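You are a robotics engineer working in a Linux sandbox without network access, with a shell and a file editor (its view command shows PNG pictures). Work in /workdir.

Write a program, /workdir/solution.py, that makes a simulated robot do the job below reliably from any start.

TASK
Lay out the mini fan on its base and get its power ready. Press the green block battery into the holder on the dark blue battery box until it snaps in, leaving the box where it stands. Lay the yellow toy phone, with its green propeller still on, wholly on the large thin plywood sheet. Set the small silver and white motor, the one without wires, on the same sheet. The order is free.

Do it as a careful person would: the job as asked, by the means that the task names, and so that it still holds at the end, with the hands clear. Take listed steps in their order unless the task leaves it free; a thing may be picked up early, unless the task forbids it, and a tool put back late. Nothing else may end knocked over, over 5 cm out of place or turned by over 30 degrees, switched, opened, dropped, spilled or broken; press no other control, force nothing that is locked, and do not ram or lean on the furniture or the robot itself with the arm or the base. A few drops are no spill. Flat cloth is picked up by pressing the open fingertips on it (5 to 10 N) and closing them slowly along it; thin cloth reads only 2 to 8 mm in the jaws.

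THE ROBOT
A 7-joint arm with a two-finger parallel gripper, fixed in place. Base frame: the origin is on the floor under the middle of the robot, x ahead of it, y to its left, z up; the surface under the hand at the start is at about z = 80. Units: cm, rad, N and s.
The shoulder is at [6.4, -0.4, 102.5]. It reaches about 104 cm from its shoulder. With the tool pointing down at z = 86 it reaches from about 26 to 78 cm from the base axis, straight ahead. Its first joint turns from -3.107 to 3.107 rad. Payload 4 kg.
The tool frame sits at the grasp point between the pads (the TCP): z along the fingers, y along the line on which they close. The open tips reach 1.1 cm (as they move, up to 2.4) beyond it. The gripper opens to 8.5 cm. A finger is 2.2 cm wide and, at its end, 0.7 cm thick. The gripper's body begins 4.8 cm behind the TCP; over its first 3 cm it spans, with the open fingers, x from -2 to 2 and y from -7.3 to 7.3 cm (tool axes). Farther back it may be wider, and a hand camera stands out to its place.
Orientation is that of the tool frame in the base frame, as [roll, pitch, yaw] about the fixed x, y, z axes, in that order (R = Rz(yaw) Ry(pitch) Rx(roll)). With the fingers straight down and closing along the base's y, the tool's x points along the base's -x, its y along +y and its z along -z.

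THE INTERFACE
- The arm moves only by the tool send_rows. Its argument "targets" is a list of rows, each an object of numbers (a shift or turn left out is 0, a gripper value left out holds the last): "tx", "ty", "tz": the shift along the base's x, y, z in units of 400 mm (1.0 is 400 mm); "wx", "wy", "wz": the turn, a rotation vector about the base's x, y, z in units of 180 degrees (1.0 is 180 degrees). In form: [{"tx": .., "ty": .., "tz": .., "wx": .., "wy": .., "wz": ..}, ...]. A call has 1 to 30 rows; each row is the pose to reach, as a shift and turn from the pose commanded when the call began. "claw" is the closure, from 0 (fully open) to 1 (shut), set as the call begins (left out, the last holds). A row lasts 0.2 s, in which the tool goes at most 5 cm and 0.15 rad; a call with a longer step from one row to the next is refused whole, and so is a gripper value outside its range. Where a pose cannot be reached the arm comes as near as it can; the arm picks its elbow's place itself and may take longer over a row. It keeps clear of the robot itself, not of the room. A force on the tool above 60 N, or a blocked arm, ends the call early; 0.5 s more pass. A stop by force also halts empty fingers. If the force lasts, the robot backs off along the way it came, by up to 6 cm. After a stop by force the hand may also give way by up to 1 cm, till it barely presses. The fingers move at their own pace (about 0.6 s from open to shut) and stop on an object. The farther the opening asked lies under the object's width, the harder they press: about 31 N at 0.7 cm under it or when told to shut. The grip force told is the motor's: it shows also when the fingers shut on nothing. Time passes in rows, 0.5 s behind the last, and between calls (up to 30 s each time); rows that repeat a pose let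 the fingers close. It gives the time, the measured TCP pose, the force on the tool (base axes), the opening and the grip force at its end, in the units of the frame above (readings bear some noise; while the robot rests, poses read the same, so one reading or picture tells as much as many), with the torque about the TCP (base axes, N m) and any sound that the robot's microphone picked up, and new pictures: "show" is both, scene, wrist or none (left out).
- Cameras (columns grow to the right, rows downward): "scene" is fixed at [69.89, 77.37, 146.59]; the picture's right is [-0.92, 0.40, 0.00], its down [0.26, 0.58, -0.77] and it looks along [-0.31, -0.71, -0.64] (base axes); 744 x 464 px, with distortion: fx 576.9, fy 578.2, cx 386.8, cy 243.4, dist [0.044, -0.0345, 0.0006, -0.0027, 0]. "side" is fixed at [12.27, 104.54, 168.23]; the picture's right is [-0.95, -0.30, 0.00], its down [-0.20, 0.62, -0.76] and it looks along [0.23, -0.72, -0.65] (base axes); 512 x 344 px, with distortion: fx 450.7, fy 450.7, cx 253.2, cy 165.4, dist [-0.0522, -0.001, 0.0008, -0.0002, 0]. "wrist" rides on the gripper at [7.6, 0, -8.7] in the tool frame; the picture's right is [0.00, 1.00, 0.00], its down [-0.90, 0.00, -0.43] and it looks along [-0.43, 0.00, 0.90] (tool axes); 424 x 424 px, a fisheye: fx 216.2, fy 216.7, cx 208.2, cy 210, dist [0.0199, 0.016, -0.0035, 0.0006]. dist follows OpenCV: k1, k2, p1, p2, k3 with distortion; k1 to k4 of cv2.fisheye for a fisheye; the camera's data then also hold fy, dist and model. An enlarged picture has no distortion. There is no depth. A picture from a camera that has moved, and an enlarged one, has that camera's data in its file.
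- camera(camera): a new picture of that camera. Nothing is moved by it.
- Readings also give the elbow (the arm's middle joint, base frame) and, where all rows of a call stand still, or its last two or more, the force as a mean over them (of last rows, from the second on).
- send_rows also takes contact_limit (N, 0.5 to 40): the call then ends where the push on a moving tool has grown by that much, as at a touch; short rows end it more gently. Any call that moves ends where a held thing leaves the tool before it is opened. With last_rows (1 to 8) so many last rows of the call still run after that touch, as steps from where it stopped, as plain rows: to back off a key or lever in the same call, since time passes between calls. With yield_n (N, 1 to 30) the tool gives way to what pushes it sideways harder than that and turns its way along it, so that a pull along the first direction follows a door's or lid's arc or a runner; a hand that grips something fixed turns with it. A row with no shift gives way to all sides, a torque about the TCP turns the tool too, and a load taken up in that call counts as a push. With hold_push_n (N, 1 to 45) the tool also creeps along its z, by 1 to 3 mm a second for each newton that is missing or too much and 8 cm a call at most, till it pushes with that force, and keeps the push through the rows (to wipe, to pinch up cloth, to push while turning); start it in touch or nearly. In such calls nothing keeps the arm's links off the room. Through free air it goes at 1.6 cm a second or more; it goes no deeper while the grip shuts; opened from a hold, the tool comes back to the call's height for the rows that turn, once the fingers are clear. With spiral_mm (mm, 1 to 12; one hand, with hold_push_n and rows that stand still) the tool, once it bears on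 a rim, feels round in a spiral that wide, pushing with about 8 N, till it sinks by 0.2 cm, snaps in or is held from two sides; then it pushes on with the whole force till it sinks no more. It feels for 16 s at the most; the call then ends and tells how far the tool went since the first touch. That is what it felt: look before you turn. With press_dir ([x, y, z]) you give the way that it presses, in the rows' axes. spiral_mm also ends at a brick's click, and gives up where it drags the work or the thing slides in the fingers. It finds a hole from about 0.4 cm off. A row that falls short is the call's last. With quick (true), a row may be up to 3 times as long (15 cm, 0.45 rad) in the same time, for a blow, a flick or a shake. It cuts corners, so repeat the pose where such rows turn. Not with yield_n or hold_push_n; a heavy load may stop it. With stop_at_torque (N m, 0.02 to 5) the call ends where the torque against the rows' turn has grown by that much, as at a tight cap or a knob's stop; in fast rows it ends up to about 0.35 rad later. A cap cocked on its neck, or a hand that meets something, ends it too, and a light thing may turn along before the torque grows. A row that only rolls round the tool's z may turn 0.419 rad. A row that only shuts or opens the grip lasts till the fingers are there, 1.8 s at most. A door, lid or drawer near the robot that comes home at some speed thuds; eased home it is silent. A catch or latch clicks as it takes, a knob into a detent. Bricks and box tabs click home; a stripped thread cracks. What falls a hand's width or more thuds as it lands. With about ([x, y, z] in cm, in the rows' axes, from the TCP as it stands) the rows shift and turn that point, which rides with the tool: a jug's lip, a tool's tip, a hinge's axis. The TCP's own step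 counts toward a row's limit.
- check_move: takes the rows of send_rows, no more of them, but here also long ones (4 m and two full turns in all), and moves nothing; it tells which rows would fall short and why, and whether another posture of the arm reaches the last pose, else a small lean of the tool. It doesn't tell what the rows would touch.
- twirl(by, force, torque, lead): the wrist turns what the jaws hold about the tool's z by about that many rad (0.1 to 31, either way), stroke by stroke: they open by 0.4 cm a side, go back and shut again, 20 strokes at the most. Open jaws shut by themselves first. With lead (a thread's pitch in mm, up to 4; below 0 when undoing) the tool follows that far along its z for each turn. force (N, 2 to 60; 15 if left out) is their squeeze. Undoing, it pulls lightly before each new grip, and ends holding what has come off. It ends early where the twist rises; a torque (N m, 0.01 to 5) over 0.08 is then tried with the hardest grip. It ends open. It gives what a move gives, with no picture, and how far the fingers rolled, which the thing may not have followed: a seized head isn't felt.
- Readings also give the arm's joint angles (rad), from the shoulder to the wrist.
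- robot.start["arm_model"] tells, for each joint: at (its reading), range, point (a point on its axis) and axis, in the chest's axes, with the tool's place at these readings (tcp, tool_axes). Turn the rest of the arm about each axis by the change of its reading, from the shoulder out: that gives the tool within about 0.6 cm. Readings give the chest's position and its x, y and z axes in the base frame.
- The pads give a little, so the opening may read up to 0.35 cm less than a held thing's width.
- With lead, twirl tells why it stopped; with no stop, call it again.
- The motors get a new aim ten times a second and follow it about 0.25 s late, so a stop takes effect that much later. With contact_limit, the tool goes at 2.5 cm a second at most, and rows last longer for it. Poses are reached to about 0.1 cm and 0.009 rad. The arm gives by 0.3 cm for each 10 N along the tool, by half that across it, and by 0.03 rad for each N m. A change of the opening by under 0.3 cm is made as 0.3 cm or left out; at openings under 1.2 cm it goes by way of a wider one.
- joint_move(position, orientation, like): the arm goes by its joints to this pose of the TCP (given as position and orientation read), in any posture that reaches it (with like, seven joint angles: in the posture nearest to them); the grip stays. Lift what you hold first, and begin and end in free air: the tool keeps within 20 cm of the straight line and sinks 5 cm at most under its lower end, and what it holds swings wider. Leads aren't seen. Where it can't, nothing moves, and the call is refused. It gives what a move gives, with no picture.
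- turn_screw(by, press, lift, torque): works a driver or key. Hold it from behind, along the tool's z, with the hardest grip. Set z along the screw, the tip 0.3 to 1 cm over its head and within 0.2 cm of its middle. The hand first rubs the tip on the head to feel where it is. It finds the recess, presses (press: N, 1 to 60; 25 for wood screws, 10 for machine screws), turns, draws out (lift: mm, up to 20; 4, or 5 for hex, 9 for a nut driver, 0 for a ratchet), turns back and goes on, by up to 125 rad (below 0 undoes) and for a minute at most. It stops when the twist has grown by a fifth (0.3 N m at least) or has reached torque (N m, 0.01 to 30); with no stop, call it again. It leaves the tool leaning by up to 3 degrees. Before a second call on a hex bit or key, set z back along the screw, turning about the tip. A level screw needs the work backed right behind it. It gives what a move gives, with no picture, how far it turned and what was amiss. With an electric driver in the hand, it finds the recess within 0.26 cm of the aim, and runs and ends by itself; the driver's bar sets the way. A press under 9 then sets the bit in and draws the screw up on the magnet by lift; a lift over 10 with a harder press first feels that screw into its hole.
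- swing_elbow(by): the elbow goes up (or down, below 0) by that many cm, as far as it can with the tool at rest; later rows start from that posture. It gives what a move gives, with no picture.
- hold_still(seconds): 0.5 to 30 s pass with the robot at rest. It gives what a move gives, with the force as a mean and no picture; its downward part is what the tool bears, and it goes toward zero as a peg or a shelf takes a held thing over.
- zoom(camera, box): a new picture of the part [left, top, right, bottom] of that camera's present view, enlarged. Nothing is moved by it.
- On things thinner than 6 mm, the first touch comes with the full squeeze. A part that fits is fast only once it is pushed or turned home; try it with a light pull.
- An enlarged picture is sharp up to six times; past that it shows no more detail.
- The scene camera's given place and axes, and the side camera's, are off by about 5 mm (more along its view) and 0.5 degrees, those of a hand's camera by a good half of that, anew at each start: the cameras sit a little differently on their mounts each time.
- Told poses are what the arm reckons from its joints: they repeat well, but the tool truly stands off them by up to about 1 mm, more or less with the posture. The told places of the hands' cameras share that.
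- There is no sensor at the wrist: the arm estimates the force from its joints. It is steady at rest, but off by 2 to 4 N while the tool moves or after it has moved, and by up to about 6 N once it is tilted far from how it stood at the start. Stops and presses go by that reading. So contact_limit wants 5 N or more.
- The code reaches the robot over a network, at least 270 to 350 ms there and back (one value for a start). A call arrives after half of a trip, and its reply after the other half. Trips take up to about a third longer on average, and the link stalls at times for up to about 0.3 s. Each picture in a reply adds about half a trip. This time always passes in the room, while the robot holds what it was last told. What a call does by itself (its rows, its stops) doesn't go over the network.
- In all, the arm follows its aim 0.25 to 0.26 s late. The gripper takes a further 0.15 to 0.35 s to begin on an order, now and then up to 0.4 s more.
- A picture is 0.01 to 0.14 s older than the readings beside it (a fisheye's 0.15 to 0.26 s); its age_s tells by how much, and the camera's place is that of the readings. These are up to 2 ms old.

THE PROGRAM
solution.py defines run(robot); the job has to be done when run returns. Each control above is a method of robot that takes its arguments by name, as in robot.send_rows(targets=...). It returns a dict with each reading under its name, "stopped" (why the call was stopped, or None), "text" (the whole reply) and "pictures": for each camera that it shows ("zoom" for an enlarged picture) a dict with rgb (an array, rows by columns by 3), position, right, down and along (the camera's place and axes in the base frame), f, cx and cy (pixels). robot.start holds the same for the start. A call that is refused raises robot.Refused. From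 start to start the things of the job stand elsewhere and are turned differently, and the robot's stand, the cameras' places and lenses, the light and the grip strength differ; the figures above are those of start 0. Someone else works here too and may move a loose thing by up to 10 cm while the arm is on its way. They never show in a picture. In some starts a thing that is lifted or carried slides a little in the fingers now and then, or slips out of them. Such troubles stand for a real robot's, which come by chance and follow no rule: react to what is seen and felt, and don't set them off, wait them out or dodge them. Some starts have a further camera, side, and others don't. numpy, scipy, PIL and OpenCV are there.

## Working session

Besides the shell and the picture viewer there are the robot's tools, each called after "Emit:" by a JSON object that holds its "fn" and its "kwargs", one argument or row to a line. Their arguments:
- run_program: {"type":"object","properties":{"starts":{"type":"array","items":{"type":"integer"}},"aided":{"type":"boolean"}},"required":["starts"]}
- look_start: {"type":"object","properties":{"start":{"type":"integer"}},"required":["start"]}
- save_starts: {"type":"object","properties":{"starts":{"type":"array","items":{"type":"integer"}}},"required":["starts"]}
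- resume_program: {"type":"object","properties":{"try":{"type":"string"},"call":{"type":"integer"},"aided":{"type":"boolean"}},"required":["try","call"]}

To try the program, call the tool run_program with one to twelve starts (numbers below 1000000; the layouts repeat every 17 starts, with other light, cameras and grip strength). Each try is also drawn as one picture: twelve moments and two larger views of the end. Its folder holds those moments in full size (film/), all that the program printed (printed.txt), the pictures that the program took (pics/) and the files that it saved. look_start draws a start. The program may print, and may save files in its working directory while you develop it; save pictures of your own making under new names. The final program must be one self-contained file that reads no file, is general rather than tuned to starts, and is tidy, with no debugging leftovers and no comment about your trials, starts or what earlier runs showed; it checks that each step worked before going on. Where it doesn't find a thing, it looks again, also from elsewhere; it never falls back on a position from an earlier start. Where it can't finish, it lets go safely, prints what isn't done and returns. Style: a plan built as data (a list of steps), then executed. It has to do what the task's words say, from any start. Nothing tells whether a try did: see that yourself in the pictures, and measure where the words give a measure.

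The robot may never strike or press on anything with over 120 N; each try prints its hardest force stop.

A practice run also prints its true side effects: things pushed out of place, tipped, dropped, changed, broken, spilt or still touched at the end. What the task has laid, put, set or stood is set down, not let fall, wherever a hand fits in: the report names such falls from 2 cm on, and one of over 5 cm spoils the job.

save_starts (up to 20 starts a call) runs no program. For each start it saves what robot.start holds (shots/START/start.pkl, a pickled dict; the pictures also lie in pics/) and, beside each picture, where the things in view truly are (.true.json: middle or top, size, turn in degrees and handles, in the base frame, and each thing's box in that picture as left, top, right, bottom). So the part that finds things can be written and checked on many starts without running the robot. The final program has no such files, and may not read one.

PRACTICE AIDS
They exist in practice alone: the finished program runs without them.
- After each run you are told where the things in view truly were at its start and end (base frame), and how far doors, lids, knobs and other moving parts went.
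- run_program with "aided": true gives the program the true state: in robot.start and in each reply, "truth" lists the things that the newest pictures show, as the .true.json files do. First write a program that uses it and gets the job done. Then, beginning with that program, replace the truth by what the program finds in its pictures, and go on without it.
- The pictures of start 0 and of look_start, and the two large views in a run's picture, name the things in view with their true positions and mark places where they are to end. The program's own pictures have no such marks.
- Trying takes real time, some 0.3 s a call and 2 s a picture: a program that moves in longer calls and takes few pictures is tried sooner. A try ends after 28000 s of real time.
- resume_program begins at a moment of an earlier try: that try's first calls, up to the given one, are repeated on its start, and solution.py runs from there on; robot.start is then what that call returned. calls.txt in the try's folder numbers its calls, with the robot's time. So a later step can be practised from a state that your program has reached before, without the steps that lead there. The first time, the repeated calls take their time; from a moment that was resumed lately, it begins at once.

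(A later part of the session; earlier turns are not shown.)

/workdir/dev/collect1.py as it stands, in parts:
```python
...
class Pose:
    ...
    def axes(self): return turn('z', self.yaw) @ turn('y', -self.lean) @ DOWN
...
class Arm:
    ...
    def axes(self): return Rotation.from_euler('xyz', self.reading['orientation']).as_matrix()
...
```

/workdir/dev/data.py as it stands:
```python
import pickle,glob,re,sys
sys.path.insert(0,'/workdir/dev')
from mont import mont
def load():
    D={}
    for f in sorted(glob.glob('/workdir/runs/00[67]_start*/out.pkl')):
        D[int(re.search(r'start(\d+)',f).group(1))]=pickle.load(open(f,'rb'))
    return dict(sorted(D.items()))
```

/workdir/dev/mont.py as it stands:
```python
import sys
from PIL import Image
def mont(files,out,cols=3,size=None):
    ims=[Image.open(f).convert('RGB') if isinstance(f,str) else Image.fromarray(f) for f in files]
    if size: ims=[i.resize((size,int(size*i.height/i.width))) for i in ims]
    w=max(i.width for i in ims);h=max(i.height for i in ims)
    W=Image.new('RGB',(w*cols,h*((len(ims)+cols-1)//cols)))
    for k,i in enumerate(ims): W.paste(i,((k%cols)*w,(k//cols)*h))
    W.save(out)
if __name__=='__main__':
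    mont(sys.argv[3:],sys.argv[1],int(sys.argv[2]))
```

View /workdir/pics/a.png

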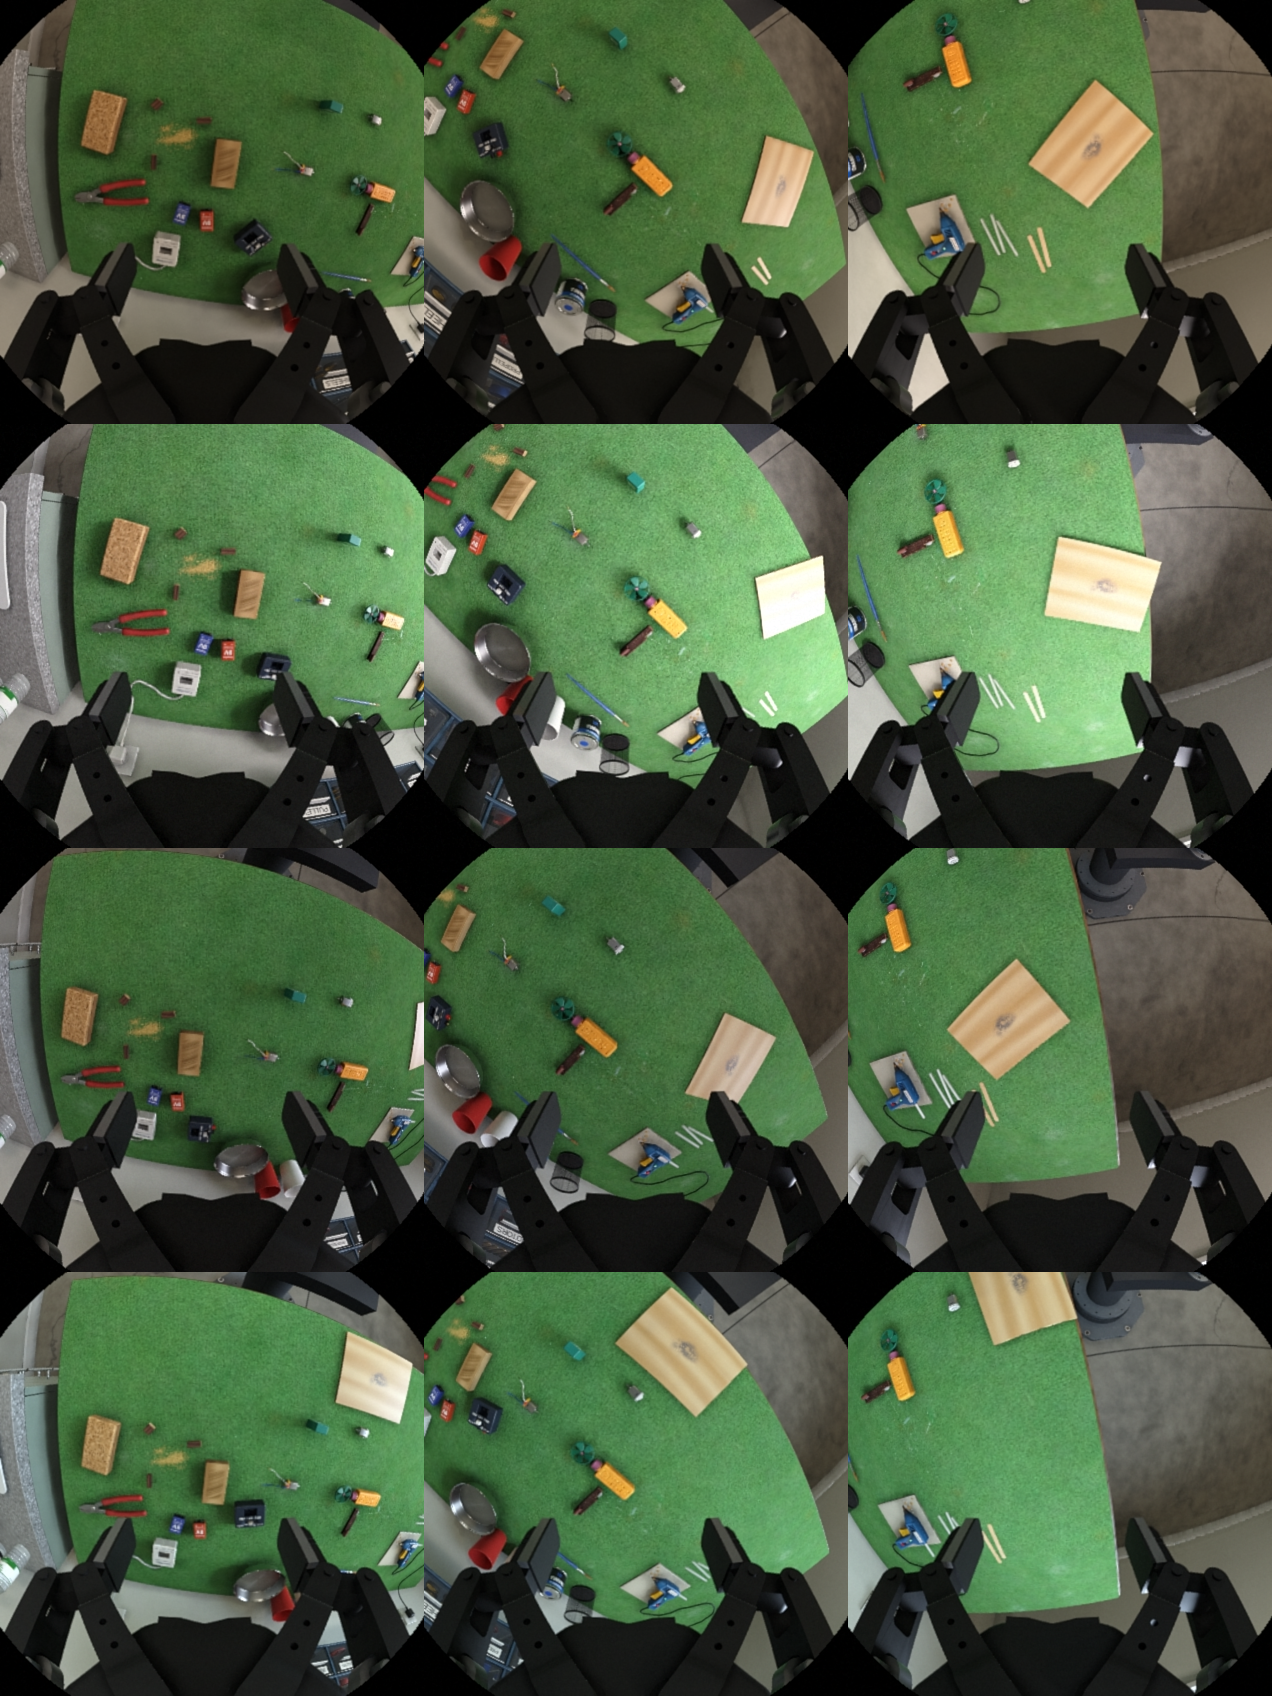

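```bash
cd /workdir && mkdir -p src && cat > src/a_head.py <<'E'
"""Snap the block battery into its box and lay the toy phone and the spare motor on the sheet.

Lengths are in cm, angles in rad, forces in N. Everything is found with the hand's camera.
"""

import itertools
import math
from dataclasses import dataclass, replace
from functools import cached_property
from typing import Callable

import cv2
import numpy as np
from scipy.ndimage import uniform_filter1d
from scipy.optimize import least_squares, minimize
from scipy.spatial.transform import Rotation

UP = np.array([0.0, 0.0, 1.0])
FINGERS_DOWN = np.diag([-1.0, 1.0, -1.0])
FULL_OPENING = 8.5
TIP = 2.4  # how far the nearly shut fingertips reach beyond the TCP
FINGER_HALF_WIDTH = 1.1


class Setback(Exception):
    """Something did not go as planned; the step has to begin again with a fresh look."""


# --------------------------------------------------------------------------- geometry

def wrap(angle):
    return (angle + math.pi) % math.tau - math.pi


def about_z(angle):
    cos, sin = math.cos(angle), math.sin(angle)
    return np.array([[cos, -sin, 0.0], [sin, cos, 0.0], [0.0, 0.0, 1.0]])


def about_y(angle):
    cos, sin = math.cos(angle), math.sin(angle)
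    return np.array([[cos, 0.0, sin], [0.0, 1.0, 0.0], [-sin, 0.0, cos]])


def unit(vectors):
    return vectors / np.linalg.norm(vectors, axis=-1, keepdims=True)


def ramp(value, low, high):
    return np.clip((value - low) / (high - low), 0.0, 1.0)


def grid(half, cell):
    """A level square of points round the origin; x runs along the columns, y along the rows."""
    steps = np.arange(-math.ceil(half / cell), math.ceil(half / cell) + 1) * cell
    x, y = np.meshgrid(steps, steps)
    return np.stack([x, y, np.zeros_like(x)], axis=-1)


@dataclass(frozen=True, eq=False)
class Frame:
    """A place and an orientation; the columns of axes are the frame's own x, y and z."""
    origin: np.ndarray
    axes: np.ndarray

    @classmethod
    def level(cls, origin, yaw=0.0):
        return cls(np.array(origin, float), about_z(yaw))

    @classmethod
    def tool(cls, origin, heading, lean=0.0):
        """Fingers down, the camera behind them, their tips leaning by lean toward heading."""
        return cls(np.array(origin, float), about_z(heading) @ about_y(-lean) @ FINGERS_DOWN)

    @property
    def yaw(self):
        """The turn about the vertical, read from the y axis; for the tool it is the heading."""
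        return math.atan2(-self.axes[0, 1], self.axes[1, 1])

    @property
    def lean(self):
        fingers = about_z(-self.yaw) @ self.axes[:, 2]
        return math.atan2(fingers[0], -fingers[2])

    def __matmul__(self, other):
        return Frame(self.outward(other.origin), self.axes @ other.axes)

    def inverse(self):
        return Frame(-self.origin @ self.axes, self.axes.T)

    def outward(self, points):
        return self.origin + np.asarray(points) @ self.axes.T

    def inward(self, points):
        return (np.asarray(points) - self.origin) @ self.axes

    def moved(self, shift):
        return replace(self, origin=self.origin + shift)

    def distance(self, other):
        return float(np.linalg.norm(self.origin - other.origin))

    def angle(self, other):
        return float(Rotation.from_matrix(self.axes @ other.axes.T).magnitude())

E
cat > src/b_view.py <<'E'

# --------------------------------------------------------------------------- pictures

MAT_TONE = np.array([0.6, 1.0, 0.52], np.float32)  # the green mat under white light


@dataclass(frozen=True, eq=False)
class View:
    """A picture of the hand's camera, with the camera's place and the gripper's state."""
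    picture: dict
    tool: Frame
    opening: float
    mount: np.ndarray  # the camera's shift and turn from its told place, in its own axes
    mat_colour: np.ndarray

    @cached_property
    def camera(self):
        told = np.array([self.picture[axis] for axis in ("right", "down", "along")], float).T
        return Frame(np.array(self.picture["position"], float), told) @ Frame(
            self.mount[:3], Rotation.from_rotvec(self.mount[3:]).as_matrix())

    @cached_property
    def lens(self):
        picture = self.picture
        return (np.array([picture["f"], picture.get("fy", picture["f"])]),
                np.array([picture["cx"], picture["cy"]]))

    def project(self, points):
        focal, middle = self.lens
        local = self.camera.inward(points)
        side, depth = local[..., :2], local[..., 2:]
        if self.picture.get("model") != "fisheye":
            return middle + focal * side / np.maximum(depth, 1e-3)
        radius = np.linalg.norm(side, axis=-1, keepdims=True) + 1e-9
        angle = np.arctan2(radius, depth)
        bent = angle * np.polyval([*self.picture["dist"][::-1], 1.0], angle ** 2)
        return middle + focal * side / radius * bent

    def rays(self, pixels):
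        """The lines of sight of pixels of an enlarged picture."""
        focal, middle = self.lens
        side = (pixels - middle) / focal
        return np.concatenate([side, np.ones_like(side[..., :1])], -1) @ self.camera.axes.T

    def on_level(self, pixels, height):
        eye, rays = self.camera.origin, self.rays(pixels)
        return eye + rays * (height - eye[2]) / rays[..., 2:]

    def sample(self, image, points):
        pixels = self.project(points).astype(np.float32)
        return cv2.remap(image, pixels[..., 0], pixels[..., 1], cv2.INTER_LINEAR)

    def shows(self, points):
        """Which points lie in the picture and not behind the gripper."""
        pixels, size = self.project(points), np.array(self.picture["rgb"].shape[1::-1])
        shown = np.all((pixels > 1) & (pixels < size - 2), axis=-1)
        if self.picture.get("model") == "fisheye":
            shown &= np.linalg.norm(pixels - self.lens[1], axis=-1) < 1.06 * self.lens[0][0]
        eye = self.tool.inward(self.camera.origin)
        sight = self.tool.inward(points) - eye
        tip = TIP + 0.25 - 1.3 * (self.opening / FULL_OPENING) ** 3
        for face in (FINGER_HALF_WIDTH + 0.2, -FINGER_HALF_WIDTH - 0.2):
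            share = (face - eye[0]) / np.minimum(sight[..., 0], -1e-6)
            aside = np.abs(eye[1] + share * sight[..., 1]) - self.opening / 2
            back = tip - (eye[2] + share * sight[..., 2])
            finger = (back > 0) & (aside > -0.25 - 0.4 * ramp(back, 3, 5)) & (aside < 2.2 + back)
            shown &= (share > 1) | ~(finger | (back > 4.6))
        return shown

    @cached_property
    def tone(self):
        """The colours, balanced and scaled so that the mat has MAT_TONE."""
        smooth = cv2.GaussianBlur(self.picture["rgb"].astype(np.float32), (0, 0), 0.7)
        return smooth * (MAT_TONE / self.mat_colour).astype(np.float32)

    @cached_property
    def tints(self):
        """For each named colour, how well each pixel matches it, from 0 to 1."""
        red, green, blue = np.moveaxis(self.tone, -1, 0)
        high, low = self.tone.max(-1), self.tone.min(-1)
        scale = green + 0.08
        warmth = (red - blue) / (red + 0.08)
        teal = (ramp((blue - red) / scale, 0.02, 0.12) * ramp((green - red) / scale, 0.1, 0.2)
                * ramp((green - blue) / scale, -0.12, -0.02) * ramp(green, 0.08, 0.16))
        mat = ramp((green - np.maximum(red, blue)) / scale, 0.1, 0.24) * (1 - teal)
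        grey = ramp((high - low) / (high + 0.08), 0.33, 0.2) * (1 - mat)
        glare = ramp(self.picture["rgb"].min(-1).astype(np.float32), 190, 225)
        amber = ramp(warmth, 0.54, 0.66) * ramp(red / scale, 0.9, 1.05)
        wood = ramp(warmth, 0.16, 0.26) * ramp(red, 0.7, 1.0) * (1 - mat)
        return {
            "mat": mat,
            "teal": teal,
            "amber": amber * ramp(red, 0.4, 0.7),
            "yellow": amber * ramp(red, 0.7, 1.1) * ramp(green / (red + 0.08), 0.35, 0.48),
            "pink": ramp(blue / scale, 0.85, 1.05) * ramp(red / scale, 1.1, 1.3),
            "wood": np.maximum(wood, glare),
            "metal": grey * ramp(high, 0.25, 0.4) * (1 - glare),
            "white": grey * ramp(low, 0.9, 1.3),
            "navy": ramp(green, 0.95, 0.7) * ramp(blue / (high + 0.03), 0.68, 0.85),
        }

E
cat > src/c_find.py <<'E'

# --------------------------------------------------------------------------- finding by outline

@dataclass(frozen=True)
class Patch:
    """A rectangle of a thing's top view, or a rim round it, that should or shouldn't have a tint."""
    tint: str
    weight: float
    length: float
    width: float
    x: float = 0.0
    rim: float = 0.0

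    def cover(self, points, cell):
        beyond = np.abs(points[..., :2] - [self.x, 0.0]) - [self.length / 2, self.width / 2]
        inside = ramp(beyond, cell / 2, -cell / 2).prod(-1)
        if self.rim:
            inside = ramp(beyond - self.rim, cell / 2, -cell / 2).prod(-1) - inside
        return inside / inside.sum()


@dataclass(frozen=True)
class Thing:
    """What a thing looks like from above. Its frame lies in the middle of its body."""
    name: str
    size: tuple  # of the body, along its x, y and z
    span: tuple  # x from, x to and half the width of the whole thing
    cell: float  # the detail needed to make it out
    patches: tuple

    @property
    def radius(self):
        return math.hypot(max(map(abs, self.span[:2])), self.span[2])

    @property
    def corners(self):
        rear, front, side = self.span
        return np.array([[x, y, 0.0] for x in (rear, front) for y in (-side, side)])


SHEET = Thing("plywood sheet", (20.0, 15.0, 0.6), (-10.0, 10.0, 7.5), 0.6, (
    Patch("wood", 0.5, 20.0, 15.0), Patch("mat", -0.5, 20.0, 15.0),
    Patch("wood", -0.5, 20.0, 15.0, rim=2.0), Patch("mat", 0.5, 20.0, 15.0, rim=2.0)))
PHONE = Thing("toy phone", (8.3, 3.4, 2.1), (-4.3, 11.0, 2.3), 0.35, (
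    Patch("yellow", 0.65, 8.3, 3.4), Patch("yellow", -0.5, 8.3, 3.4, rim=0.9),
    Patch("pink", 0.15, 1.3, 1.7, x=5.3), Patch("teal", 0.3, 3.6, 3.6, x=8.6)))
MOTOR = Thing("spare motor", (2.7, 2.0, 1.6), (-1.5, 2.3, 1.0), 0.2, (
    Patch("metal", 0.6, 2.6, 1.9), Patch("metal", -0.7, 2.7, 2.1, rim=0.7),
    Patch("white", 0.4, 0.55, 1.7, x=-1.0), Patch("metal", 0.1, 0.8, 0.25, x=1.75),
    Patch("amber", -3.0, 4.2, 2.0)))
BOX = Thing("battery box", (6.6, 5.7, 2.6), (-3.3, 3.3, 2.85), 0.4, (
    Patch("navy", 1.1, 6.6, 5.7), Patch("navy", -0.9, 7.6, 6.7, rim=1.5)))
BATTERY = Thing("block battery", (2.65, 1.75, 4.45), (-2.0, 2.0, 2.0), 0.25, (
    Patch("teal", 1.0, 2.4, 1.7), Patch("pink", -12.0, 9.0, 9.0),
    Patch("teal", -1.0, 8.0, 4.6, rim=1.0)))


def match(thing, view, centre, half, cell, yaws):
    """How well the thing fits at each point round centre, and at which of the yaws it does so."""
    margin = math.ceil((thing.radius + 3.0) / cell)
    points = centre + grid(half + margin * cell, cell)
    shown = view.shows(points)
    seen = {tint: view.sample(view.tints[tint], points) * shown
            for tint in {patch.tint for patch in thing.patches}}
    stencil = grid((margin - 0.5) * cell, cell)
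    inner = np.s_[margin:-margin, margin:-margin]
    scores = []
    for yaw in yaws:
        turned = stencil @ about_z(yaw)
        kernels = dict.fromkeys(seen, 0.0)
        for patch in thing.patches:
            kernels[patch.tint] = kernels[patch.tint] + patch.weight * patch.cover(turned, cell)
        scores.append(sum(cv2.filter2D(seen[tint], -1, kernels[tint])[inner] for tint in seen))
    return points[inner], np.max(scores, axis=0), np.asarray(yaws)[np.argmax(scores, axis=0)]


def sightings(thing, view, centre, half, count=1):
    """The best few (score, frame) of the thing within half of centre, at the height of centre."""
    all_round = np.arange(0.0, math.tau, math.tau / 24)
    points, scores, yaws = match(thing, view, centre, half, thing.cell, all_round)
    found = []
    for _ in range(count):
        best = np.unravel_index(scores.argmax(), scores.shape)
        found.append((float(scores[best]), Frame.level(points[best], yaws[best])))
        scores[np.linalg.norm(points - points[best], axis=-1) < 1.5 * thing.radius] = -1.0
    return found


def outline_fit(thing, view, centre, half):
    """The score and the exact frame of a flat-lying thing near centre."""
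    (_, rough), = sightings(thing, view, centre, half)
    points, scores, yaws = match(thing, view, rough.origin, 3 * thing.cell, thing.cell / 4,
                                 rough.yaw + np.linspace(-0.24, 0.24, 25))
    weights = np.maximum(scores - scores.max() + 0.02, 0.0)
    return float(scores.max()), Frame.level(
        np.tensordot(weights, points, 2) / weights.sum(), np.average(yaws, weights=weights))

E
cat > dev/lib.py <<'E'
import sys,glob,pickle,types,time
sys.path.insert(0,'/workdir/dev')
import numpy as np, cv2
from data import load, mont
np.set_printoptions(precision=2,suppress=True,linewidth=200)
def source(): return ''.join(open(f).read() for f in sorted(glob.glob('/workdir/src/*.py')))
S=types.ModuleType('S'); sys.modules['S']=S; exec(compile(source(),'S','exec'),S.__dict__)
M0=pickle.load(open('/workdir/dev/mounts.pkl','rb'))
def mkview(o,s,out):
    m=M0[s][:6].copy(); m[3:]*=-1
    mat=np.median(np.concatenate([x['pic']['rgb'].reshape(-1,3) for x in out if x['tag']=='cal']),0)
    return S.View(o['pic'],S.Frame(np.array(o['position']),S.Rotation.from_euler('xyz',o['orientation']).as_matrix()),o['width'],m,mat)
def truth(T,name):
    t=T[name]; c=np.array(t['centre'],float); y=np.radians(t['yaw'])
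    if name=='toy phone bottle': y+=np.pi; c=c-0.6*np.array([np.cos(y),np.sin(y),0])
    return S.Frame.level(c,y)
E
cat > dev/t4.py <<'E'
from lib import *
D=load()
N=[(S.SHEET,'plywood sheet','sheet',.6),(S.PHONE,'toy phone bottle','phone',1.05),(S.MOTOR,'spare motor','motor',.8),(S.BOX,'battery box','box',1.3),(S.BATTERY,'rechargeable block battery','battery',2.4)]
for s,(out,T) in D.items():
    t0=time.time(); line=f'{s:2d}'
    for th,n,tag,h in N:
        tr=truth(T,n); good=[];bad=[(-1,None)]
        for o in out:
            if o['tag']!='survey': continue
            v=mkview(o,s,out); c=np.r_[o['position'][:2],80+h]
            f=S.sightings(th,v,c,40,3)
            good.append(max([sc for sc,fr in f if fr.distance(tr)<2.5],default=0))
            bad+=[(sc,fr.origin[:2].round()) for sc,fr in f if fr.distance(tr)>=2.5]
        b=max(bad,key=lambda x:x[0])
        line+=f' | {tag} {np.array(good)} x{b[0]:.2f}{b[1]}'
    print(line,round(time.time()-t0,1))
for s,(out,T) in D.items():
    line=f'{s:2d}'; t0=time.time()
    for th,n,tag,h in N[:3]+[(S.MOTOR,'wired motor','wired',.8)]:
        o=[o for o in out if o['tag']==tag][0]; tr=truth(T,n); v=mkview(o,s,out)
        sc,fr=S.outline_fit(th,v,np.r_[tr.origin[:2],80+h+M0[s][6]],3)
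        line+=f' | {tag} {sc:.2f} {tr.inward(fr.origin)[:2]} {np.degrees(S.wrap(fr.yaw-tr.yaw)):.0f}'
    print(line,round(time.time()-t0,1))
E
python3 dev/t4.py
```

```text
 1 | sheet [0.   0.57 0.82] x0.31[ 52. -28.] | phone [0.   0.94 0.89] x0.28[54. 13.] | motor [0.84 0.89 0.  ] x0.76[54. 65.] | box [0.93 0.89 0.  ] x0.71[83.  7.] | battery [1. 1. 0.] x0.78[52. 21.] 5.7
 2 | sheet [0.   0.61 0.81] x0.33[ 56. -29.] | phone [0.   0.93 0.84] x0.29[49. 20.] | motor [0.73 0.84 0.89] x0.78[58.  8.] | box [0.9  0.92 0.  ] x0.73[19. 27.] | battery [1. 1. 0.] x0.87[57. 20.] 5.5
 5 | sheet [0.   0.71 0.67] x0.29[ 52. -23.] | phone [0.   0.55 0.79] x0.28[50. 18.] | motor [0.   0.   0.63] x0.66[89.  8.] | box [0.68 0.96 0.  ] x0.66[14. 26.] | battery [0.99 1.   0.  ] x0.88[53. 27.] 5.6
 6 | sheet [0.   0.   0.84] x0.38[34. 65.] | phone [0.   0.63 0.79] x0.27[59. 18.] | motor [0.   0.54 0.58] x0.51[23. 72.] | box [0.78 0.88 0.  ] x0.87[19. 18.] | battery [0.98 1.   0.  ] x0.91[58. 26.] 5.8
 7 | sheet [0.   0.72 0.62] x0.29[ 56. -23.] | phone [0.   0.46 0.69] x0.27[55. 18.] | motor [0.   0.   0.67] x0.61[ 79. -11.] | box [0.75 0.94 0.  ] x0.78[19. 29.] | battery [0.99 1.   0.  ] x0.84[57. 25.] 5.6
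 8 | sheet [0.   0.75 0.79] x0.32[ 61. -34.] | phone [0.71 0.9  0.57] x0.28[60.  8.] | motor [0.8  0.78 0.  ] x0.74[72. 57.] | box [0.87 0.88 0.  ] x0.74[18. 18.] | battery [0.98 0.96 0.  ] x0.85[62. 15.] 5.4
10 | sheet [0.   0.63 0.85] x0.34[ 61. -34.] | phone [0.8  0.9  0.51] x0.29[62.  8.] | motor [0.9  0.91 0.67] x0.85[64. 58.] | box [0.87 0.87 0.  ] x0.73[75. 57.] | battery [1. 1. 0.] x0.81[62. 15.] 5.5
12 | sheet [0.   0.76 0.79] x0.31[ 56. -29.] | phone [0.   0.91 0.85] x0.28[51. 16.] | motor [0.71 0.8  0.82] x0.75[ 84. -15.] | box [0.89 0.9  0.  ] x0.87[18. 17.] | battery [1. 1. 0.] x0.81[57. 20.] 5.6
14 | sheet [0.   0.77 0.78] x0.37[34. 27.] | phone [0.84 0.92 0.67] x0.29[55.  9.] | motor [0.89 0.9  0.67] x0.92[59. 59.] | box [0.92 0.96 0.  ] x0.81[18. 18.] | battery [1. 1. 0.] x0.79[56. 15.] 5.6
15 | sheet [0.65 0.71 0.  ] x0.50[33. 24.] | phone [0.36 0.91 0.81] x0.29[65. 14.] | motor [0.77 0.81 0.85] x0.77[ 85. -14.] | box [0.91 0.92 0.  ] x0.74[19. 17.] | battery [1. 1. 0.] x0.88[61. 19.] 5.4
 1 | sheet 0.95 [-0.06 -0.  ] 179 | phone 0.96 [-0.22  0.03] 5 | motor 0.93 [-0.13  0.02] 0 | wired 0.58 [0.51 0.4 ] 96 3.3
 2 | sheet 0.96 [-0.08 -0.08] -0 | phone 0.96 [-0.16  0.07] 5 | motor 0.91 [-0.07 -0.01] -0 | wired 0.50 [ 0.46 -0.62] -102 3.1
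 5 | sheet 0.86 [-0.03 -0.01] 180 | phone 0.86 [-0.24 -0.01] 4 | motor 0.75 [-0.16 -0.08] 0 | wired 0.47 [ 0.56 -0.61] -101 3.1
 6 | sheet 0.87 [0.04 0.02] -180 | phone 0.83 [-0.12  0.03] 4 | motor 0.72 [-0.11 -0.06] 0 | wired 0.38 [ 0.42 -0.58] -101 3.1
 7 | sheet 0.81 [-0.16  0.12] 1 | phone 0.69 [-0.09  0.15] 3 | motor 0.74 [-0.05 -0.05] 1 | wired 0.46 [ 0.37 -0.55] -100 3.1
 8 | sheet 0.88 [0.07 0.04] -180 | phone 0.95 [-0.2   0.02] 4 | motor 0.86 [-0.07 -0.04] 0 | wired 0.45 [0.41 0.4 ] 97 3.3
10 | sheet 0.96 [ 0.02 -0.09] -0 | phone 0.97 [-0.18  0.03] 5 | motor 0.90 [-0.02 -0.04] 1 | wired 0.42 [ 0.38 -0.38] -99 3.2
12 | sheet 0.96 [-0.04  0.02] 180 | phone 0.89 [-0.18  0.07] 4 | motor 0.88 [-0.04 -0.06] 0 | wired 0.55 [0.45 0.44] 97 3.0
14 | sheet 0.87 [-0.07  0.06] 180 | phone 0.97 [-0.31 -0.02] 5 | motor 0.95 [-0.16 -0.07] 0 | wired 0.60 [0.58 0.43] 95 3.2
15 | sheet 0.83 [-0.02  0.04] -179 | phone 0.97 [-0.24  0.01] 5 | motor 0.84 [-0.07 -0.1 ] 0 | wired 0.43 [ 0.49 -0.57] -101 3.2
```

```bash
cd /workdir && cat > dev/t5.py <<'E'
from lib import *
D=load(); ims=[]
def rgbm(v,a,b,c): return (np.dstack([v.tints[a],v.tints[b],v.tints[c]])*255).astype(np.uint8)
for s in (2,6,7):
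    out,T=D[s]; g=lambda t,k=0:mkview([o for o in out if o['tag']==t][k],s,out)
    ims+=[rgbm(g('sheet'),'wood','mat','metal'),rgbm(g('phone'),'yellow','teal','pink'),rgbm(g('motor'),'white','metal','amber'),rgbm(g('wired'),'white','metal','amber'),rgbm(g('battery'),'white','teal','mat'),rgbm(g('box'),'white','navy','mat')]
    v=g('survey',1); print(s,v.mat_colour)
mont(ims,'pics/a.png',6,230)
E
python3 dev/t5.py
```

```text
2 [ 70. 105.  50.]
6 [104. 161.  97.]
7 [104. 150.  84.]
```

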